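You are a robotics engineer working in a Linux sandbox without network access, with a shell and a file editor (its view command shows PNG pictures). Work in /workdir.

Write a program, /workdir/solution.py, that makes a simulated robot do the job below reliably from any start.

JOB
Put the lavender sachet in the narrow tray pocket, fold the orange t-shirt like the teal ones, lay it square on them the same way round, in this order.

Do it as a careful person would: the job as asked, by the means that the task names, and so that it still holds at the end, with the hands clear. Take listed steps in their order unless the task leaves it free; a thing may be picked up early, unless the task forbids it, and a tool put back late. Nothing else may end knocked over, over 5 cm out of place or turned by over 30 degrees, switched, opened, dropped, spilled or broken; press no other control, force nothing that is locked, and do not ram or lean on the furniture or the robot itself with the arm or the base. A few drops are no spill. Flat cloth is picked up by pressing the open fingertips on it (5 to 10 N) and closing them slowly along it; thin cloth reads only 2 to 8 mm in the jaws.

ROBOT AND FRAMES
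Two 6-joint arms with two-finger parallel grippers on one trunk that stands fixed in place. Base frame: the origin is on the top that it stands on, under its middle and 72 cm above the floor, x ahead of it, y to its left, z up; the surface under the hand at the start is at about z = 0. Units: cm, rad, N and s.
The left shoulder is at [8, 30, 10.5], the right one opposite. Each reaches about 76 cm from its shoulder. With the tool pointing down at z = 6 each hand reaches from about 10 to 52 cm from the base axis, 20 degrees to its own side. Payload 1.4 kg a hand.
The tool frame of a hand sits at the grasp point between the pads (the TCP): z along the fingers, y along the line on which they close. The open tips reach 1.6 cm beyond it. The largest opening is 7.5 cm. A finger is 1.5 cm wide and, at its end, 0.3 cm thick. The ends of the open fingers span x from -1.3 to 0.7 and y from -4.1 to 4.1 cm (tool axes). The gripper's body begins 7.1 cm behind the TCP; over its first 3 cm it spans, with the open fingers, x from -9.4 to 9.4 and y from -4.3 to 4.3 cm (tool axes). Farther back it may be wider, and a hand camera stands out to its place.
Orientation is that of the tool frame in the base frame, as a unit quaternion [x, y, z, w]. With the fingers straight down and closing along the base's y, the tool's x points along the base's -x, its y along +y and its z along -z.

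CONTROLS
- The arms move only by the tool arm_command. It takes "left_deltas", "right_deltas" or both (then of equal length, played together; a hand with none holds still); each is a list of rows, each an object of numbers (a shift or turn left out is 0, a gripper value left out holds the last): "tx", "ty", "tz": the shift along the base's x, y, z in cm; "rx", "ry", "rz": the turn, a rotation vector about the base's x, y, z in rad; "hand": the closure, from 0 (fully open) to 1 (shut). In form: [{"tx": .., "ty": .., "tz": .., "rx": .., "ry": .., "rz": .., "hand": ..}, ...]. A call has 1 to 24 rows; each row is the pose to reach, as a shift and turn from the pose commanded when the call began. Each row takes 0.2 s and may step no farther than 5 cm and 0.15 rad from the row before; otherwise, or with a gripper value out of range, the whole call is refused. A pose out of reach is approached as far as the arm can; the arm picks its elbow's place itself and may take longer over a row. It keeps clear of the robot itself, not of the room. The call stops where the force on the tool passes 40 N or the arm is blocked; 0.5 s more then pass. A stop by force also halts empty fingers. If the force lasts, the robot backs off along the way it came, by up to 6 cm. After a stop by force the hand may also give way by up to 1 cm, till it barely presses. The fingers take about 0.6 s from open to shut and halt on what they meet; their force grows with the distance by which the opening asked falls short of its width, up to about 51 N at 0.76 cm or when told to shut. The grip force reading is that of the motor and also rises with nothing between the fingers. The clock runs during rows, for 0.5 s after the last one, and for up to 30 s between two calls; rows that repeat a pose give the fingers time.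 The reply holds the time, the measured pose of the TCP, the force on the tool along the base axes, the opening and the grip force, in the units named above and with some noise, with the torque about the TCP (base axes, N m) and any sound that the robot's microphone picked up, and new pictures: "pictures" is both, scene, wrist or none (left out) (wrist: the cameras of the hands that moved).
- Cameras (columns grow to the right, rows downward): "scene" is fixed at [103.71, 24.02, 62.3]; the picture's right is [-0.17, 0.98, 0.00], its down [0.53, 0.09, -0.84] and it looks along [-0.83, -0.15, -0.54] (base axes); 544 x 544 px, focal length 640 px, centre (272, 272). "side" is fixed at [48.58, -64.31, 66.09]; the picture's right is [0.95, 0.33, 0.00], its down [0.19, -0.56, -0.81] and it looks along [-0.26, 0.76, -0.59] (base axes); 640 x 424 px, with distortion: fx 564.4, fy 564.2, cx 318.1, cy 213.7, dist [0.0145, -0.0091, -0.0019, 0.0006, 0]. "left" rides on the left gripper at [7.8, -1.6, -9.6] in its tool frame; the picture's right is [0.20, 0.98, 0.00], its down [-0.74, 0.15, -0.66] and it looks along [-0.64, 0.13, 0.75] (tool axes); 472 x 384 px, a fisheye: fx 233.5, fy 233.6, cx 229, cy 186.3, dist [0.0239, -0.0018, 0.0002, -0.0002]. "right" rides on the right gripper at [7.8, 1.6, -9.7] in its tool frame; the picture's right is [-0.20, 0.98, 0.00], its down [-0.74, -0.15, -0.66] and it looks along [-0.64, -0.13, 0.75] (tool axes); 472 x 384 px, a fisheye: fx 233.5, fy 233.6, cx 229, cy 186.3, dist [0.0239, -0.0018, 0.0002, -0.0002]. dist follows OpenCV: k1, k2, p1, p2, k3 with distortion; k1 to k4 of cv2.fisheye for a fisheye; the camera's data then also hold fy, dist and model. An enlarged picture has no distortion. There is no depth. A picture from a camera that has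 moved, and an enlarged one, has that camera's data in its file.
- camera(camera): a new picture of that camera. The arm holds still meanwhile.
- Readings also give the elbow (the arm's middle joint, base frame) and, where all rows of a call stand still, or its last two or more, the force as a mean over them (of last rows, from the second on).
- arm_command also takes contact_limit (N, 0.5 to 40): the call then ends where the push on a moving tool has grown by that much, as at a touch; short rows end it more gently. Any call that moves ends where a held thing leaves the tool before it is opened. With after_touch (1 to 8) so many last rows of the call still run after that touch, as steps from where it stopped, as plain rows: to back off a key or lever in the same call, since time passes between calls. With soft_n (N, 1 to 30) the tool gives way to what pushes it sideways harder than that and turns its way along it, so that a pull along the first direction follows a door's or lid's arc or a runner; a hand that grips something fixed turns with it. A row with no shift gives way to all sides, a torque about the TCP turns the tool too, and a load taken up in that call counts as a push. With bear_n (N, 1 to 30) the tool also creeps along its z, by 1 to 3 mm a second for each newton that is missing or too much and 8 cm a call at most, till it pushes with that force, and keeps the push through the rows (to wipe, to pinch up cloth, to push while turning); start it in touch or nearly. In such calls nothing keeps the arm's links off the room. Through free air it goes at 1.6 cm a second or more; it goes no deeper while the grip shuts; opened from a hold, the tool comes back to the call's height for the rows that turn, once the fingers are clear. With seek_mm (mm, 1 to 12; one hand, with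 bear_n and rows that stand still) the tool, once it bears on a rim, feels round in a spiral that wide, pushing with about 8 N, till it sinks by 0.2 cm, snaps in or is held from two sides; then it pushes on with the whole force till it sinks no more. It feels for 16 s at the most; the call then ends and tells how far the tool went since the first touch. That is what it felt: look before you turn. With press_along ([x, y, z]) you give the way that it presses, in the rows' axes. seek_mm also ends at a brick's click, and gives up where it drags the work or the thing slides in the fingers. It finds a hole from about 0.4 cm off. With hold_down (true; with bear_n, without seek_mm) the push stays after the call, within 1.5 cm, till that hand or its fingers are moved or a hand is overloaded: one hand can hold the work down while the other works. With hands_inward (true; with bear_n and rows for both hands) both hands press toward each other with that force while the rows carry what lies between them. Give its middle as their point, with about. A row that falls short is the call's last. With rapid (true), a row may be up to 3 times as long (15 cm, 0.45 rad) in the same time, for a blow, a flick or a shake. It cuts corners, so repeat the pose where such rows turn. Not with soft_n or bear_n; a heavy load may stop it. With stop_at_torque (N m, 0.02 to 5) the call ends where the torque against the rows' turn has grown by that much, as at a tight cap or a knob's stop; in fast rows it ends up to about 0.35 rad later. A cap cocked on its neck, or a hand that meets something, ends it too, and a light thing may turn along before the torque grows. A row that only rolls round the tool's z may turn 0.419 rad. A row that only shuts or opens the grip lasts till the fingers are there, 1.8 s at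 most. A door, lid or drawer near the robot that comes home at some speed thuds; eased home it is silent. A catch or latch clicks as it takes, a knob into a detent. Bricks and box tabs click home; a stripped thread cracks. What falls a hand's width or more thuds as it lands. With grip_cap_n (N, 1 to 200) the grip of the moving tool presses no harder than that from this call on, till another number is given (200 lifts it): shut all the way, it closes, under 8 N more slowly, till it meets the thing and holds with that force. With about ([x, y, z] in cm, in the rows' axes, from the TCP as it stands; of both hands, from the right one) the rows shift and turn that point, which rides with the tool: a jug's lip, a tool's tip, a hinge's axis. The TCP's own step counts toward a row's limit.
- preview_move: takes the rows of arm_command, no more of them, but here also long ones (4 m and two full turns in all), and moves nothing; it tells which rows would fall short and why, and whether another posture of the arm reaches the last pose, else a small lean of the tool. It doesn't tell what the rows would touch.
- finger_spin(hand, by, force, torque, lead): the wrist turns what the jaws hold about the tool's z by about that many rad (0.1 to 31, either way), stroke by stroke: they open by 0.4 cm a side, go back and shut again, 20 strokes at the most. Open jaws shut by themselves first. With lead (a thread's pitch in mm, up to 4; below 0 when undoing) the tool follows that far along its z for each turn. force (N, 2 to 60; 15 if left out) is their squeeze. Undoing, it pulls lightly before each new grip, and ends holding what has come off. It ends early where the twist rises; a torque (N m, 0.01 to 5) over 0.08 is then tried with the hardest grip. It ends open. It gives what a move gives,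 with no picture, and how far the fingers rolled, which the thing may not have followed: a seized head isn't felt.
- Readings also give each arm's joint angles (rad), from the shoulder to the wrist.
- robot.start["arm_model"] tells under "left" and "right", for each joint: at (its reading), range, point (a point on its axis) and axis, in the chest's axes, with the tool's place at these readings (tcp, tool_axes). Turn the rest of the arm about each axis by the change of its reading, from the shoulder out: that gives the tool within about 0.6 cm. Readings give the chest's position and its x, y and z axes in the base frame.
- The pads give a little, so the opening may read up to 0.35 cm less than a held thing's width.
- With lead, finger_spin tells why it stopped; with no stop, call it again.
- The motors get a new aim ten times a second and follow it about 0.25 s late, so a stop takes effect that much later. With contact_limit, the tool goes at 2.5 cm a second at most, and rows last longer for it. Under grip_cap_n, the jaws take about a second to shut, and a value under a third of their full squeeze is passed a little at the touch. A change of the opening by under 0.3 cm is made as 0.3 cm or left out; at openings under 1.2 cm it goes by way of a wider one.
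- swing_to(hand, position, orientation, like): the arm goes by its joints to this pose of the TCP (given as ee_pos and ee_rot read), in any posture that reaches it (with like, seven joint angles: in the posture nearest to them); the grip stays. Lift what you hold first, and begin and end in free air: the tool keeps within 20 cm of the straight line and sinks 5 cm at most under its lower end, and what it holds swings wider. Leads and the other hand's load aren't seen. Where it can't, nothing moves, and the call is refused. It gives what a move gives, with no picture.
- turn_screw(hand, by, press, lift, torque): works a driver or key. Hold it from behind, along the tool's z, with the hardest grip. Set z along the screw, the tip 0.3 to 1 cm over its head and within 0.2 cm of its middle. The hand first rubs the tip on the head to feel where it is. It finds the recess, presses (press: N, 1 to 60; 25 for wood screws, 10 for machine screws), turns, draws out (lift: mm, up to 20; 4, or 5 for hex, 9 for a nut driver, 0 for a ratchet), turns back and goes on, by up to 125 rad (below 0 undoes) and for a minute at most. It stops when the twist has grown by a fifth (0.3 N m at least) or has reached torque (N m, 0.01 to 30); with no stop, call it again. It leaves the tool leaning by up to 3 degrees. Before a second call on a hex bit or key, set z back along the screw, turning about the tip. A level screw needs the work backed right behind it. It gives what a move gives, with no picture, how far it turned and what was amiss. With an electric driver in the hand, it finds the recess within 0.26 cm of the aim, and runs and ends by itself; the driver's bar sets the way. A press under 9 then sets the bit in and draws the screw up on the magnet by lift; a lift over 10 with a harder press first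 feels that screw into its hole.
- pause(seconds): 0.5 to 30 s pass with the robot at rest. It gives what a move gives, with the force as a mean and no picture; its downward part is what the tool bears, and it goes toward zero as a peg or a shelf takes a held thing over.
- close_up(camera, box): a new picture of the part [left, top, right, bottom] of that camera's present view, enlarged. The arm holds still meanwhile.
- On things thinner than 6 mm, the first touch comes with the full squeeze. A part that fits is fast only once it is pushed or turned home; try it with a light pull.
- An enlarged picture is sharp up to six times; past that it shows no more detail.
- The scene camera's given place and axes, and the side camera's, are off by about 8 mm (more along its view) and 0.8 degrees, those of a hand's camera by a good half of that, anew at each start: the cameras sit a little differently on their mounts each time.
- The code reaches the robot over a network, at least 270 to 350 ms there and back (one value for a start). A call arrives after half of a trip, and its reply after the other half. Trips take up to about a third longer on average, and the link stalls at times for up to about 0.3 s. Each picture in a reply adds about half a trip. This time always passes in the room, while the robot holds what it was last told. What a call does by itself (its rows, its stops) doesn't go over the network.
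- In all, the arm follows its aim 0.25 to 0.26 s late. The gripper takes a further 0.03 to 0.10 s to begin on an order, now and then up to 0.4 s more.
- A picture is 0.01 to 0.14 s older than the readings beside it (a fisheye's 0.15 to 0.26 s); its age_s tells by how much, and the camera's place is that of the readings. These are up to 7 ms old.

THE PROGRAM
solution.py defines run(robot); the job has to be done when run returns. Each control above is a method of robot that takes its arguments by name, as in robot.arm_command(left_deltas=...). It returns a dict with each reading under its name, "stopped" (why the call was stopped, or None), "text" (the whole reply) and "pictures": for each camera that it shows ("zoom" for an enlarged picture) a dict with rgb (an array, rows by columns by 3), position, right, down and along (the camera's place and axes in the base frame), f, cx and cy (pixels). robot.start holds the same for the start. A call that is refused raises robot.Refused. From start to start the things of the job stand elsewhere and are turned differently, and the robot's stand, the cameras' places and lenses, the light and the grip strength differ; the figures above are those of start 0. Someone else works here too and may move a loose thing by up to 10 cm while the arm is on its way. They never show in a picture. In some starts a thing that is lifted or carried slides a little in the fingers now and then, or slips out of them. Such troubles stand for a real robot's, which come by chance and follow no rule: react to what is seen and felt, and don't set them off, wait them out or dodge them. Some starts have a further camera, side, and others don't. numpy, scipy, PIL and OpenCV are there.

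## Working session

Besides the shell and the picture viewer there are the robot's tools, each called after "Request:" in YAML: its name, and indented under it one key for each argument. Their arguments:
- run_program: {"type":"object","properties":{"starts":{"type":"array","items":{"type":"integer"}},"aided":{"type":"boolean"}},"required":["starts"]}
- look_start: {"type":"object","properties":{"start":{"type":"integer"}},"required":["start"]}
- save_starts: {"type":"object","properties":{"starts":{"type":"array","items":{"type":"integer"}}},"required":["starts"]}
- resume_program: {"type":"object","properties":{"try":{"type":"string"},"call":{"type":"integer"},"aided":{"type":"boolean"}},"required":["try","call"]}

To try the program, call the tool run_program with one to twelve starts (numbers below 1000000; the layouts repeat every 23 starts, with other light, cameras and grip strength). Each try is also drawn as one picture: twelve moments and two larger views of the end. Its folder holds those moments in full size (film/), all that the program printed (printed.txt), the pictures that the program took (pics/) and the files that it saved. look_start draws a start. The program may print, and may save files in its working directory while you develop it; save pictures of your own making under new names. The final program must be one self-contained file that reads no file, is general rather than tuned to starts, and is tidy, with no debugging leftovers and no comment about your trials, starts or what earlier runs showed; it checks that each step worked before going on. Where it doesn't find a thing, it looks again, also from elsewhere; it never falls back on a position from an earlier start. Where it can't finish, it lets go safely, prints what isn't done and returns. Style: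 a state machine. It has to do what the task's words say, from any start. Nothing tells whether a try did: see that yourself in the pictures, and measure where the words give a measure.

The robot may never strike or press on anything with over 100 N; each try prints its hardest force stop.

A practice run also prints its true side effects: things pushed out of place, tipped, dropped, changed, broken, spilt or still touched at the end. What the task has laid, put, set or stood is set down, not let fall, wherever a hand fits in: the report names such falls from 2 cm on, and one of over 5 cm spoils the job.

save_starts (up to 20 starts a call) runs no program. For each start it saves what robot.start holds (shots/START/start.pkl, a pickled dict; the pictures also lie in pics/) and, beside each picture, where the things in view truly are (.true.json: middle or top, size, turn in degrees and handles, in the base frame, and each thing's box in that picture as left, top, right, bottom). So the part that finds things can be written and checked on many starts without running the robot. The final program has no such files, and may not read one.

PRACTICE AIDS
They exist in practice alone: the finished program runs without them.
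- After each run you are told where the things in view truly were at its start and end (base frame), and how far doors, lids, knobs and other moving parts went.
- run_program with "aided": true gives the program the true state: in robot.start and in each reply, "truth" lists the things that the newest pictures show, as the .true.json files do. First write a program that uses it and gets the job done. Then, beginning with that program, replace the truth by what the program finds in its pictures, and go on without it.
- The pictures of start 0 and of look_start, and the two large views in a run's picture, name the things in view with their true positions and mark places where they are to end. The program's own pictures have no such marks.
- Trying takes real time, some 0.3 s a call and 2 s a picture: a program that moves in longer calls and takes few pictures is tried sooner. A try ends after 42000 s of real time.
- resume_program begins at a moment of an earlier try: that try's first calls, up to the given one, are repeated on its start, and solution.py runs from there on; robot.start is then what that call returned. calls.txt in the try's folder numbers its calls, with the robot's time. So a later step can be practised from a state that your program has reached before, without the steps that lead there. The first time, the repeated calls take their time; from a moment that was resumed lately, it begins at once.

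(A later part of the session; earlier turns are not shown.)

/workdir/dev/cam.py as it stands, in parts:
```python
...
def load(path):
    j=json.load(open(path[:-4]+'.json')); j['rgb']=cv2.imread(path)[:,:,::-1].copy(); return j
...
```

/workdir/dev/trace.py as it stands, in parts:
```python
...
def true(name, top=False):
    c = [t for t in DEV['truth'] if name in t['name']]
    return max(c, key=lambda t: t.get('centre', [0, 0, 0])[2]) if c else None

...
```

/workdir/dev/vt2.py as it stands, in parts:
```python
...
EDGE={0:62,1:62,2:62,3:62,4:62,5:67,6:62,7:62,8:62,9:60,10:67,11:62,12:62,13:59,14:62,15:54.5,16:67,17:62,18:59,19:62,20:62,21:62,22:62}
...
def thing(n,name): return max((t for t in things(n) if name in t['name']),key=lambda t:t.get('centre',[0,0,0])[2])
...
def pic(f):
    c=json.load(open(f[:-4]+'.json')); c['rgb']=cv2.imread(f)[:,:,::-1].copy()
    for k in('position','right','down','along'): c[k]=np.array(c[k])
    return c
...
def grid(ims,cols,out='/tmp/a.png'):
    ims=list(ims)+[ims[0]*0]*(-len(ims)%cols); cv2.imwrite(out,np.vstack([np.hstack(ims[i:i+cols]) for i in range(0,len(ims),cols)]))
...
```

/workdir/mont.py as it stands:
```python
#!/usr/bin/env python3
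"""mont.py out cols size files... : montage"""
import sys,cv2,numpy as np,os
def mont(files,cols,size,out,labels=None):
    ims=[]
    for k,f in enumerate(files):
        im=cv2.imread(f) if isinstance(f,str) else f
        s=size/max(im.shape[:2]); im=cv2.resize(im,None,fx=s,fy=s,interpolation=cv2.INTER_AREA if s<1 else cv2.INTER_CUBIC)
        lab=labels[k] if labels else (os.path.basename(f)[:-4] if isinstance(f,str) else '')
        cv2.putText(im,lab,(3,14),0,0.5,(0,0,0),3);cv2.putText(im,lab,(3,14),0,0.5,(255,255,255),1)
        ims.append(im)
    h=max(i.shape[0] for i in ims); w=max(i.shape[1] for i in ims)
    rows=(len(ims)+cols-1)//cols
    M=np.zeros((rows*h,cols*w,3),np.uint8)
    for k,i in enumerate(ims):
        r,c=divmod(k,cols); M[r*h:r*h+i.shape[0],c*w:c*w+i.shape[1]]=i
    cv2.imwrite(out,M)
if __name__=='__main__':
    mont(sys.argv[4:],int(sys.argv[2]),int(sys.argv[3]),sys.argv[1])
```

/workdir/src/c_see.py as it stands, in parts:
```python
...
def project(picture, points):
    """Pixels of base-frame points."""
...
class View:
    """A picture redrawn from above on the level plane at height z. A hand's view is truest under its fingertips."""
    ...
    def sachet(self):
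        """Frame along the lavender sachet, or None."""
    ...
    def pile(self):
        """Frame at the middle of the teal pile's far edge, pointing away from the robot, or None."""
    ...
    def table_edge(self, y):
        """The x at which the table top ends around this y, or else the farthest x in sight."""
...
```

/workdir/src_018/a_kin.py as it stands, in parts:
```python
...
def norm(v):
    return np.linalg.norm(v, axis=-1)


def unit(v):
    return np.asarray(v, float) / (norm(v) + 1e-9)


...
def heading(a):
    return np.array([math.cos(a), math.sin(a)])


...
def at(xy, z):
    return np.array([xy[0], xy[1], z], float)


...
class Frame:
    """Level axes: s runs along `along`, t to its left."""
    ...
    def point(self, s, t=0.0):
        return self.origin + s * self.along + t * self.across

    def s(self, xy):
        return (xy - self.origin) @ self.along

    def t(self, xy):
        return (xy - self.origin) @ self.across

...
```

```bash
cd /workdir; ls -d runs/019* runs/02*; for n in 15 102 111; do grep -v "^\[\|TRUTH" runs/020_start$n/log.txt | cut -c1-260 | tail -14; ls runs/020_start$n/pics | grep png | tr '\n' ' '; done; python mont.py /tmp/a.png 5 250 $(for n in 15 102 111; do ls runs/020_start$n/pics/*.png | tail -5; done)
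```

```text
runs/020_start102
runs/020_start111
runs/020_start15
  PILE err s 0.8 t -0.5 yaw 0.4 pocket 0.8
  PIC 4 probe  left
  POCKET err s 0.4 yaw -0.3
  PIC 5 probe  scene
  EDGE 54.6
  PIC 6 probe scene zoom
  PIC 7 probe  left
glare 0.9362712975098296
  PIC 8 probe left zoom
  GRIP left [27.0, 6.1] moved [1.2, -0.6] corner2 scene_err [-2.5, 1.1] wrist_err [-1.3, 0.5] yaw -148 z [0.0, 0.0, -1.0]
  PIC 9 probe left zoom
{'position': array([32.42, 11.35, 16.39]), 'right': array([ 0.6975, -0.7165,  0.0098]), 'down': array([-0.5401, -0.5168,  0.6642]), 'along': array([-0.4709, -0.4686, -0.7475]), 'f': 351.3, 'cx': 279.2, 'cy': 420.7, 'age_s': 0.174}
  PIC 10 probe left zoom
{'position': array([32.41, 11.35, 16.39]), 'right': array([ 0.6975, -0.7165,  0.0097]), 'down': array([-0.5401, -0.5168,  0.6642]), 'along': array([-0.4709, -0.4685, -0.7475]), 'f': 749.6, 'cx': 307.0, 'cy': 489.4, 'age_s': 0.188}
000_left.png 000_right.png 000_scene.png 000_side.png 001_scene.png 002_left.png 003_left.png 004_left.png 006_scene.png 007_zoom.png 008_left.png 010_zoom.png 011_zoom.png 012_zoom.png   PIC 2 probe  left
  PILE err s -0.5 t -0.6 yaw 1.1 pocket -0.5
  PIC 3 probe  left
  POCKET err s -0.6 yaw -0.7
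  PIC 4 probe  scene
  EDGE 65.4
  PIC 5 probe scene zoom
  PIC 6 probe  left
glare 0.1872629582806574
  GRIP left [26.9, -11.6] moved [1.3, -0.0] corner2 scene_err [-2.1, 1.2] wrist_err [-0.8, 1.2] yaw -161 z [0.0, 0.0, -1.0]
  PIC 7 probe left zoom
{'position': array([33.13, -8.4 , 16.33]), 'right': array([ 0.5222, -0.8529, -0.0013]), 'down': array([-0.6417, -0.3939,  0.658 ]), 'along': array([-0.5617, -0.3427, -0.753 ]), 'f': 352.6, 'cx': 272.8, 'cy': 414.6, 'age_s': 0.217}
  PIC 8 probe left zoom
{'position': array([33.13, -8.4 , 16.33]), 'right': array([ 0.5222, -0.8529, -0.0012]), 'down': array([-0.6418, -0.3939,  0.658 ]), 'along': array([-0.5617, -0.3428, -0.753 ]), 'f': 760.9, 'cx': 297.8, 'cy': 480.5, 'age_s': 0.226}
000_left.png 000_right.png 000_scene.png 000_side.png 001_scene.png 002_left.png 003_left.png 005_scene.png 006_zoom.png 007_left.png 009_zoom.png 010_zoom.png   PILE err s -0.1 t -0.7 yaw 0.1 pocket -0.2
  PIC 4 probe  left
  POCKET err s -0.2 yaw -0.6
  PIC 5 probe  scene
  EDGE 58.0
  PIC 6 probe scene zoom
  PIC 7 probe  left
glare 0.000665889795238888
  GRIP left [30.4, 4.1] moved [5.6, 1.2] corner2 scene_err [-6.0, 0.7] wrist_err [-0.4, 2.0] yaw -145 z [0.0, 0.0, -1.0]
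  PIC 8 probe left zoom
{'position': array([31.02,  7.54, 16.47]), 'right': array([ 0.7333, -0.6797,  0.014 ]), 'down': array([-0.5178, -0.5451,  0.6593]), 'along': array([-0.4406, -0.4907, -0.7517]), 'f': 347.3, 'cx': 285.4, 'cy': 422.7, 'age_s': 0.22}
  PIC 9 probe left zoom
{'position': array([31.02,  7.54, 16.46]), 'right': array([ 0.7333, -0.6798,  0.0139]), 'down': array([-0.5178, -0.5451,  0.6593]), 'along': array([-0.4406, -0.4906, -0.7517]), 'f': 741.8, 'cx': 318.4, 'cy': 499.6, 'age_s': 0.233}
None
000_left.png 000_right.png 000_scene.png 000_side.png 001_scene.png 002_left.png 003_left.png 004_left.png 006_scene.png 007_zoom.png 008_left.png 010_zoom.png 011_zoom.png ls: cannot access 'runs/019*': No such file or directory
```

View /tmp/a.png

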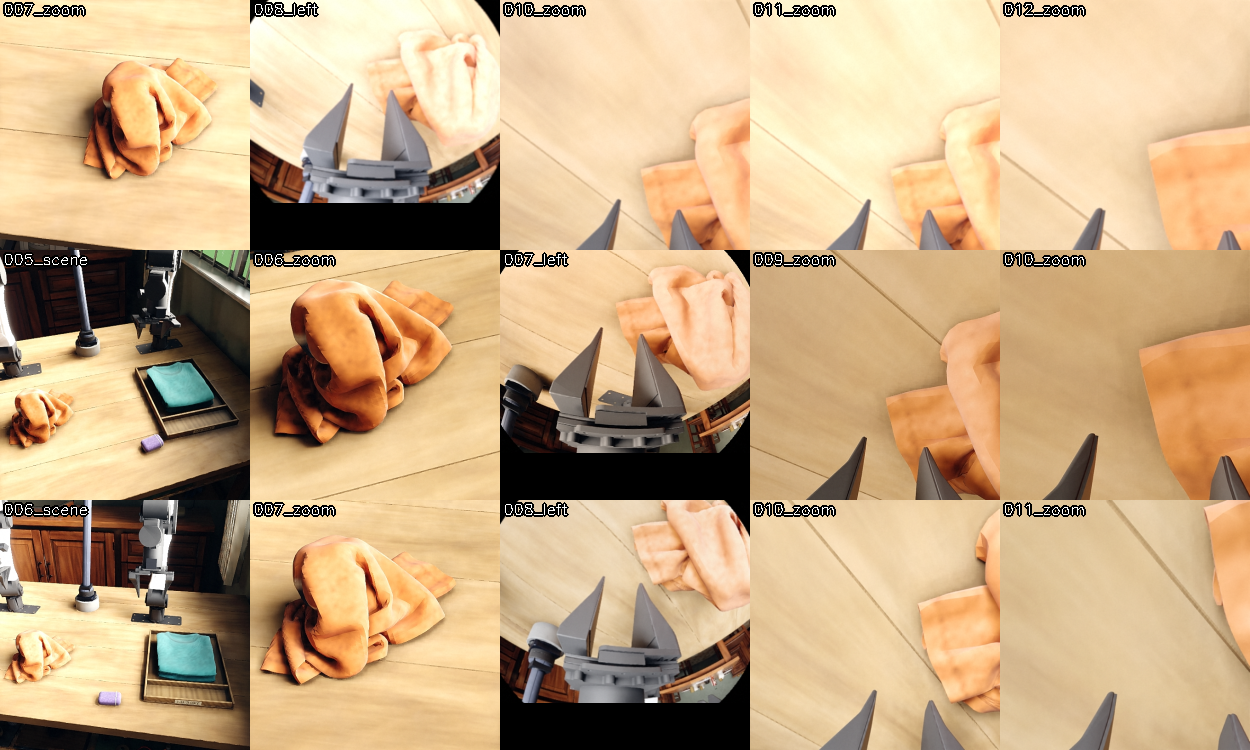

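```bash
cd /workdir && cat > /tmp/c.py <<'E'
exec(open('/workdir/dev/vt2.py').read())
def own(n,name): return max((t for t in json.load(open(f'/workdir/shots/{n}/pics/000_scene.true.json'))['things'] if name in t['name']),key=lambda t:t.get('centre',[0,0,0])[2])
def corrected(c,pairs):
    seen,found=([unit(p[k]-c['position']) for p in pairs]+list(.15*np.eye(3)) for k in(0,1)); M=Rotation.align_vectors(found,seen)[0].as_matrix(); c=dict(c)
    for a in('right','down','along'): c[a]=M@c[a]
    return c
out=[]
for n in list(range(23))+list(range(101,121)):
    c=pic(f'shots/{n}/pics/000_scene.png'); t=own(n,'teal'); P=Frame(t['centre'][:2],heading(math.radians(t['yaw']-90))); far=P.point(11.45); sa=np.array(own(n,'sachet')['centre'][:2])
    f=View(c,3.8).pile(); s=View(c,1.3).sachet()
    if f is None or s is None: print(n,f,s); continue
    c2=corrected(c,[(at(f.point(-1.5),3.8),at(far,3.8))]); s2=View(c2,1.3).sachet()
    e=[View(x,0).table_edge(-8)+.4-EDGE[n%23] for x in(c,c2,corrected(c,[(at(f.point(-1.5),3.8),at(far,3.8)),(at(s.origin,1.3),at(sa,1.3))]))]
    out.append([n,*(f.point(-1.5)-far),*(s.origin-sa),*(s2.origin-sa),*e])
out=np.array(out); np.set_printoptions(suppress=True,linewidth=150); print(out[:,1:].mean(0).round(2),out[:,1:].std(0).round(2),abs(out[:,1:]).max(0).round(1),sep='\n'); print(out[norm(out[:,3:5])>2.8].round(1)); print(out[abs(out[:,-1])>1.5].round(1))
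E
python /tmp/c.py
```

```text
1 None <__main__.Frame object at 0x7f3e2a1db980>
4 None <__main__.Frame object at 0x7f3e29eb7770>
12 None <__main__.Frame object at 0x7f3e29eb6f30>
13 None <__main__.Frame object at 0x7f3e29eb5fd0>
14 None <__main__.Frame object at 0x7f3e29eb5cd0>
18 None <__main__.Frame object at 0x7f3e29eb5df0>
19 None <__main__.Frame object at 0x7f3e29eb5190>
20 None <__main__.Frame object at 0x7f3e29eb78f0>
105 None <__main__.Frame object at 0x7f3e29eb6f90>
116 None <__main__.Frame object at 0x7f3e29eb6b10>
[-0.97  0.06 -0.03  0.22  0.75  0.19 -0.26  0.33 -0.11]
[2.52 1.43 1.3  0.85 1.95 0.97 2.67 2.88 2.59]
[ 9.2  4.   3.6  2.5  8.2  3.  13.2 13.2 13.2]
[[  9.   -1.2   3.5  -2.4   2.5  -1.3  -0.7  -0.8   0.4   1.2]
 [111.   -2.7   0.7  -3.6  -0.1  -1.5  -0.3  -4.   -2.   -0.6]]
[[  3.   -8.5  -1.4  -0.    0.3   6.8   1.9  -1.    5.    1.8]
 [107.    0.3   2.1   0.1   1.2  -0.2  -0.7   1.7   1.5   1.9]
 [110.   -0.9  -1.1   0.7   0.5   1.4   1.5  -2.2  -1.6  -2.6]
 [113.   -0.4   0.1   1.2   0.4   1.6   0.3  -0.8  -0.6  -1.8]
 [114.   -3.3   2.3  -1.4   1.7   1.6  -0.4  13.2  13.2  13.2]
 [120.    2.1  -1.2   2.   -1.2   0.3  -0.4  -1.   -2.6  -2.8]]
```

```bash
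cd /workdir && cat > /tmp/c2.py <<'E'
exec(open('/workdir/dev/vt2.py').read())
ims=[]
for n in (114,22,110,120,107,113):
    c=pic(f'shots/{n}/pics/000_scene.png'); im=c['rgb'][:,:,::-1].copy(); e=View(c,0).table_edge(-8)+.4
    for x,col in((e,(0,0,255)),(EDGE[n%23],(0,255,0))):
        u=project(c,np.array([[x,-22,0],[x,6,0]],float)).astype(int); cv2.line(im,tuple(u[0]),tuple(u[1]),col,1)
    ims.append(cv2.resize(im,(300,300),interpolation=cv2.INTER_AREA))
grid(ims,6)
out=[]
for d in sorted(glob.glob('runs/01[5-8]_start*'))+sorted(glob.glob('runs/020_start*')):
    n=int(d.split('start')[1]); f=d+'/pics/001_scene.png'
    if not os.path.exists(f) or n in [o[0] for o in out]: continue
    c=pic(f); t=thing(n,'teal'); P=Frame(t['centre'][:2],heading(math.radians(t['yaw']-90))); far=P.point(11.45); sa=np.array(thing(n,'sachet')['centre'][:2])
    p=View(c,3.8).pile(); s=View(c,1.3).sachet()
    if p is None or s is None: print(n,p,s); continue
    out.append([n,*(p.point(-1.5)-far),*(s.origin-sa)])
out=np.array(out); np.set_printoptions(suppress=True); d=out[:,1:3]-out[:,3:5]; print(len(out),d.mean(0).round(2),d.std(0).round(2),abs(d-d.mean(0)).max(0).round(1),out[:,3:].std(0))
E
python /tmp/c2.py
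```

```text
25 [-0.15  0.19] [0.9  0.35] [1.7 0.6] [1.3969841  0.86160808]
```

View /tmp/a.png

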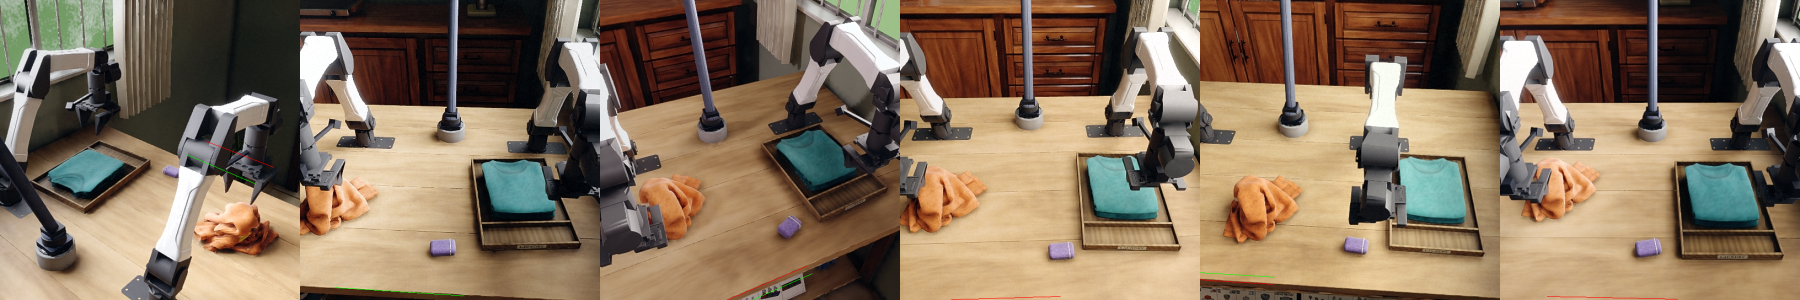

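Request:
save_starts:
  starts: [121,122,123,124,125,126,127,128,129,130,131,132,133,134,135,136,137,138,139,140]

```text
shots/121: start.pkl, pics/000_scene.true.json, pics/000_right.true.json, pics/000_left.true.json, pics/000_side.true.json
shots/122: start.pkl, pics/000_scene.true.json, pics/000_right.true.json, pics/000_left.true.json, pics/000_side.true.json
shots/123: start.pkl, pics/000_scene.true.json, pics/000_right.true.json, pics/000_left.true.json, pics/000_side.true.json
shots/124: start.pkl, pics/000_scene.true.json, pics/000_right.true.json, pics/000_left.true.json, pics/000_side.true.json
shots/125: start.pkl, pics/000_scene.true.json, pics/000_right.true.json, pics/000_left.true.json, pics/000_side.true.json
shots/126: start.pkl, pics/000_scene.true.json, pics/000_right.true.json, pics/000_left.true.json, pics/000_side.true.json
shots/127: start.pkl, pics/000_scene.true.json, pics/000_right.true.json, pics/000_left.true.json, pics/000_side.true.json
shots/128: start.pkl, pics/000_scene.true.json, pics/000_right.true.json, pics/000_left.true.json, pics/000_side.true.json
shots/129: start.pkl, pics/000_scene.true.json, pics/000_right.true.json, pics/000_left.true.json, pics/000_side.true.json
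shots/130: start.pkl, pics/000_scene.true.json, pics/000_right.true.json, pics/000_left.true.json, pics/000_side.true.json
shots/131: start.pkl, pics/000_scene.true.json, pics/000_right.true.json, pics/000_left.true.json, pics/000_side.true.json
shots/132: start.pkl, pics/000_scene.true.json, pics/000_right.true.json, pics/000_left.true.json, pics/000_side.true.json
shots/133: start.pkl, pics/000_scene.true.json, pics/000_right.true.json, pics/000_left.true.json, pics/000_side.true.json
shots/134: start.pkl, pics/000_scene.true.json, pics/000_right.true.json, pics/000_left.true.json, pics/000_side.true.json
shots/135: start.pkl, pics/000_scene.true.json, pics/000_right.true.json, pics/000_left.true.json, pics/000_side.true.json
shots/136: start.pkl, pics/000_scene.true.json, pics/000_right.true.json, pics/000_left.true.json, pics/000_side.true.json
shots/137: start.pkl, pics/000_scene.true.json, pics/000_right.true.json, pics/000_left.true.json, pics/000_side.true.json
shots/138: start.pkl, pics/000_scene.true.json, pics/000_right.true.json, pics/000_left.true.json, pics/000_side.true.json
shots/139: start.pkl, pics/000_scene.true.json, pics/000_right.true.json, pics/000_left.true.json, pics/000_side.true.json
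shots/140: start.pkl, pics/000_scene.true.json, pics/000_right.true.json, pics/000_left.true.json, pics/000_side.true.json
```

Request:
save_starts:
  starts: [141,142,143,144,145,146,147,148,149,150,151,152,153,154,155,156,157,158,159,160]

```text
shots/141: start.pkl, pics/000_scene.true.json, pics/000_right.true.json, pics/000_left.true.json, pics/000_side.true.json
shots/142: start.pkl, pics/000_scene.true.json, pics/000_right.true.json, pics/000_left.true.json, pics/000_side.true.json
shots/143: start.pkl, pics/000_scene.true.json, pics/000_right.true.json, pics/000_left.true.json, pics/000_side.true.json
shots/144: start.pkl, pics/000_scene.true.json, pics/000_right.true.json, pics/000_left.true.json, pics/000_side.true.json
shots/145: start.pkl, pics/000_scene.true.json, pics/000_right.true.json, pics/000_left.true.json, pics/000_side.true.json
shots/146: start.pkl, pics/000_scene.true.json, pics/000_right.true.json, pics/000_left.true.json, pics/000_side.true.json
shots/147: start.pkl, pics/000_scene.true.json, pics/000_right.true.json, pics/000_left.true.json, pics/000_side.true.json
shots/148: start.pkl, pics/000_scene.true.json, pics/000_right.true.json, pics/000_left.true.json, pics/000_side.true.json
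shots/149: start.pkl, pics/000_scene.true.json, pics/000_right.true.json, pics/000_left.true.json, pics/000_side.true.json
shots/150: start.pkl, pics/000_scene.true.json, pics/000_right.true.json, pics/000_left.true.json, pics/000_side.true.json
shots/151: start.pkl, pics/000_scene.true.json, pics/000_right.true.json, pics/000_left.true.json, pics/000_side.true.json
shots/152: start.pkl, pics/000_scene.true.json, pics/000_right.true.json, pics/000_left.true.json, pics/000_side.true.json
shots/153: start.pkl, pics/000_scene.true.json, pics/000_right.true.json, pics/000_left.true.json, pics/000_side.true.json
shots/154: start.pkl, pics/000_scene.true.json, pics/000_right.true.json, pics/000_left.true.json, pics/000_side.true.json
shots/155: start.pkl, pics/000_scene.true.json, pics/000_right.true.json, pics/000_left.true.json, pics/000_side.true.json
shots/156: start.pkl, pics/000_scene.true.json, pics/000_right.true.json, pics/000_left.true.json, pics/000_side.true.json
shots/157: start.pkl, pics/000_scene.true.json, pics/000_right.true.json, pics/000_left.true.json, pics/000_side.true.json
shots/158: start.pkl, pics/000_scene.true.json, pics/000_right.true.json, pics/000_left.true.json, pics/000_side.true.json
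shots/159: start.pkl, pics/000_scene.true.json, pics/000_right.true.json, pics/000_left.true.json, pics/000_side.true.json
shots/160: start.pkl, pics/000_scene.true.json, pics/000_right.true.json, pics/000_left.true.json, pics/000_side.true.json
```

```bash
cd /workdir && cat > /tmp/c3.py <<'E'
import json,glob,os,math
for n in sorted(int(os.path.basename(d)) for d in glob.glob('shots/*')):
    c=json.load(open(f'shots/{n}/pics/000_scene.json')); s=f'shots/{n}/pics/000_side.json'; s=json.load(open(s)) if os.path.exists(s) else None
    print(f"{n}/{n%23}:{[round(v) for v in c['position']]}f{c['f']:.0f}".replace(' ',''),'s'+str([round(v) for v in s['position']]).replace(' ','') if s else '-',end='; ')
E
python /tmp/c3.py
```

```text
0/0:[104,24,62]f640 s[49,-64,66]; 1/1:[100,0,72]f623 s[168,-8,104]; 2/2:[129,35,76]f747 s[66,-97,76]; 3/3:[85,-3,85]f606 s[134,-11,142]; 4/4:[81,5,89]f623 s[119,40,150]; 5/5:[104,19,63]f617 s[16,-99,140]; 6/6:[87,-13,82]f587 s[142,13,136]; 7/7:[122,32,87]f747 s[-47,-67,76]; 8/8:[82,-31,78]f593 s[118,20,102]; 9/9:[133,12,75]f747 s[12,-69,58]; 10/10:[96,-2,76]f608 s[146,39,126]; 11/11:[77,-32,82]f564 s[107,13,113]; 12/12:[96,-11,79]f589 s[116,52,103]; 13/13:[80,29,89]f702 s[130,5,148]; 14/14:[113,-14,108]f747 s[84,39,83]; 15/15:[83,18,92]f491 s[10,-40,93]; 16/16:[119,-21,100]f747 s[11,-82,100]; 17/17:[77,-34,82]f584 s[114,46,106]; 18/18:[94,21,67]f627 s[157,-16,108]; 19/19:[96,-12,80]f569 s[126,55,149]; 20/20:[97,3,80]f610 s[148,44,131]; 21/21:[78,-7,85]f590 s[15,-92,145]; 22/22:[99,5,66]f585 s[8,-65,62]; 23/0:[83,10,88]f568 s[123,-23,148]; 24/1:[84,-42,67]f592 s[133,11,87]; 46/0:[66,-30,90]f546 s[119,40,151]; 101/9:[128,29,78]f747 s[58,-90,88]; 102/10:[99,-16,70]f620 s[158,-33,112]; 103/11:[101,-25,112]f747 s[96,31,70]; 104/12:[111,8,63]f618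 s[106,-70,80]; 105/13:[95,7,78]f611 s[152,4,126]; 106/14:[134,28,84]f747 s[92,-34,65]; 107/15:[92,27,84]f644 s[17,-40,94]; 108/16:[109,22,110]f747 s[25,-60,75]; 109/17:[97,-30,65]f600 s[121,31,103]; 110/18:[86,-21,73]f581 s[111,38,96]; 111/19:[109,35,62]f654 s[118,-35,99]; 112/20:[108,-7,62]f604 s[104,56,110]; 113/21:[95,1,70]f598 s[113,35,148]; 114/22:[-44,-68,78]f747 s[98,26,61]; 115/0:[68,-29,89]f546 s[109,8,112]; 116/1:[100,8,73]f641 s[154,8,124]; 117/2:[93,17,72]f637 s[149,32,121]; 118/3:[76,-29,83]f585 s[81,36,83]; 119/4:[110,-41,97]f747 s[94,23,75]; 120/5:[98,3,74]f601 s[123,39,147]; 121/6:[90,-30,70]f591 s[124,30,92]; 122/7:[89,27,72]f618 s[67,-82,94]; 123/8:[86,-18,81]f592 s[130,4,146]; 124/9:[78,9,86]f656 s[121,17,146]; 125/10:[107,14,113]f747 s[11,-92,144]; 126/11:[116,-36,94]f747 s[95,27,73]; 127/12:[97,-60,99]f747 s[102,8,76]; 128/13:[103,32,62]f676 s[118,-40,88]; 129/14:[91,30,79]f664 s[73,-40,79]; 130/15:[150,42,129]f747 s[-14,70,80]; 131/16:[95,-4,77]f610 s[-22,-98,129]; 132/17:[82,-27,83]f578 s[83,42,85]; 133/18:[88,-13,75]f602 s[34,-57,78]; 134/19:[93,-18,80]f563 s[121,43,103]; 135/20:[76,-15,92]f563 s[106,31,117]; 136/21:[85,25,75]f608 s[114,38,147]; 137/22:[94,7,72]f592 s[152,11,119]; 138/0:[94,26,75]f668 s[149,44,123]; 139/1:[86,-18,81]f582 s[112,37,106]; 140/2:[102,7,64]f594 s[38,-72,113]; 141/3:[81,-19,85]f583 s[130,40,142]; 142/4:[135,-3,80]f747 s[156,-59,97]; 143/5:[81,-11,88]f599 s[4,-96,140]; 144/6:[91,1,81]f626 s[149,45,122]; 145/7:[94,26,66]f648 s[-42,-67,82]; 146/8:[91,11,80]f625 s[145,16,133]; 147/9:[18,-54,78]f649 s[111,13,104]; 148/10:[103,-17,63]f619 s[130,13,146]; 149/11:[85,26,83]f666 s[105,-28,108]; 150/12:[93,-1,85]f599 s[83,-64,105]; 151/13:[119,-5,103]f747 s[126,33,149]; 152/14:[99,20,74]f634 s[109,-48,96]; 153/15:[105,26,67]f632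 s[101,-4,121]; 154/16:[99,21,70]f659 s[139,32,136]; 155/17:[92,20,85]f659 s[46,66,88]; 156/18:[94,-23,62]f594 s[27,-98,142]; 157/19:[106,41,63]f670 s[105,-20,63]; 158/20:[104,-12,66]f600 s[165,-30,106]; 159/21:[86,-2,79]f602 s[58,-76,104]; 160/22:[80,21,82]f643 s[30,-52,82]; 
```

```bash
cd /workdir; ls; ls runs; wc -l src/*.py; cat build.sh
```

```text
build.sh
dev
fin.py
mont.py
pics
pk.py
runs
sheet.py
sheet2.py
shots
solution.py
src
src_014
src_015
src_016
src_017
src_018
start0
t_top.py
003_start0
004_start0
005_start1
005_start12
005_start3
005_start4
006_start0
006_start1
006_start10
006_start11
006_start12
006_start14
006_start20
006_start3
006_start4
006_start5
006_start6
006_start8
007_start0
007_start23
008_start0
008_start15
008_start8
009_start11
009_start21
009_start7
010_start0
010_start1
010_start10
010_start11
010_start12
010_start14
010_start20
010_start3
010_start4
010_start5
010_start6
010_start8
011_start0
011_start1
011_start10
011_start11
011_start2
011_start3
011_start4
011_start5
011_start6
011_start7
011_start8
011_start9
012_start0
012_start1
012_start10
012_start12
012_start14
012_start15
012_start2
012_start20
012_start3
012_start4
012_start5
012_start8
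013_start0
013_start1
013_start10
013_start12
013_start14
013_start15
013_start2
013_start20
013_start3
013_start4
013_start5
013_start8
014_start0
014_start1
014_start10
014_start12
014_start14
014_start15
014_start2
014_start20
014_start3
014_start4
014_start5
014_start8
015_start0
015_start1
015_start10
015_start12
015_start14
015_start15
015_start2
015_start20
015_start3
015_start4
015_start5
015_start8
016_start11
016_start13
016_start14
016_start16
016_start17
016_start18
016_start19
016_start21
016_start22
016_start6
016_start7
016_start9
017_start1
017_start15
017_start16
017_start17
017_start18
017_start19
017_start21
017_start22
017_start5
017_start6
017_start7
017_start9
018_start1
018_start10
018_start13
018_start15
018_start17
018_start19
018_start2
018_start21
018_start22
018_start6
018_start7
018_start9
020_start102
020_start111
020_start15
  262 src/a_kin.py
  104 src/b_arms.py
  311 src/c_see.py
  614 src/d_job.py
 1291 total
#!/bin/bash
# build.sh [extra dev files]: no arguments = the final program
cd /workdir && cat src/a_kin.py src/b_arms.py src/c_see.py src/d_job.py "$@" > solution.py
```

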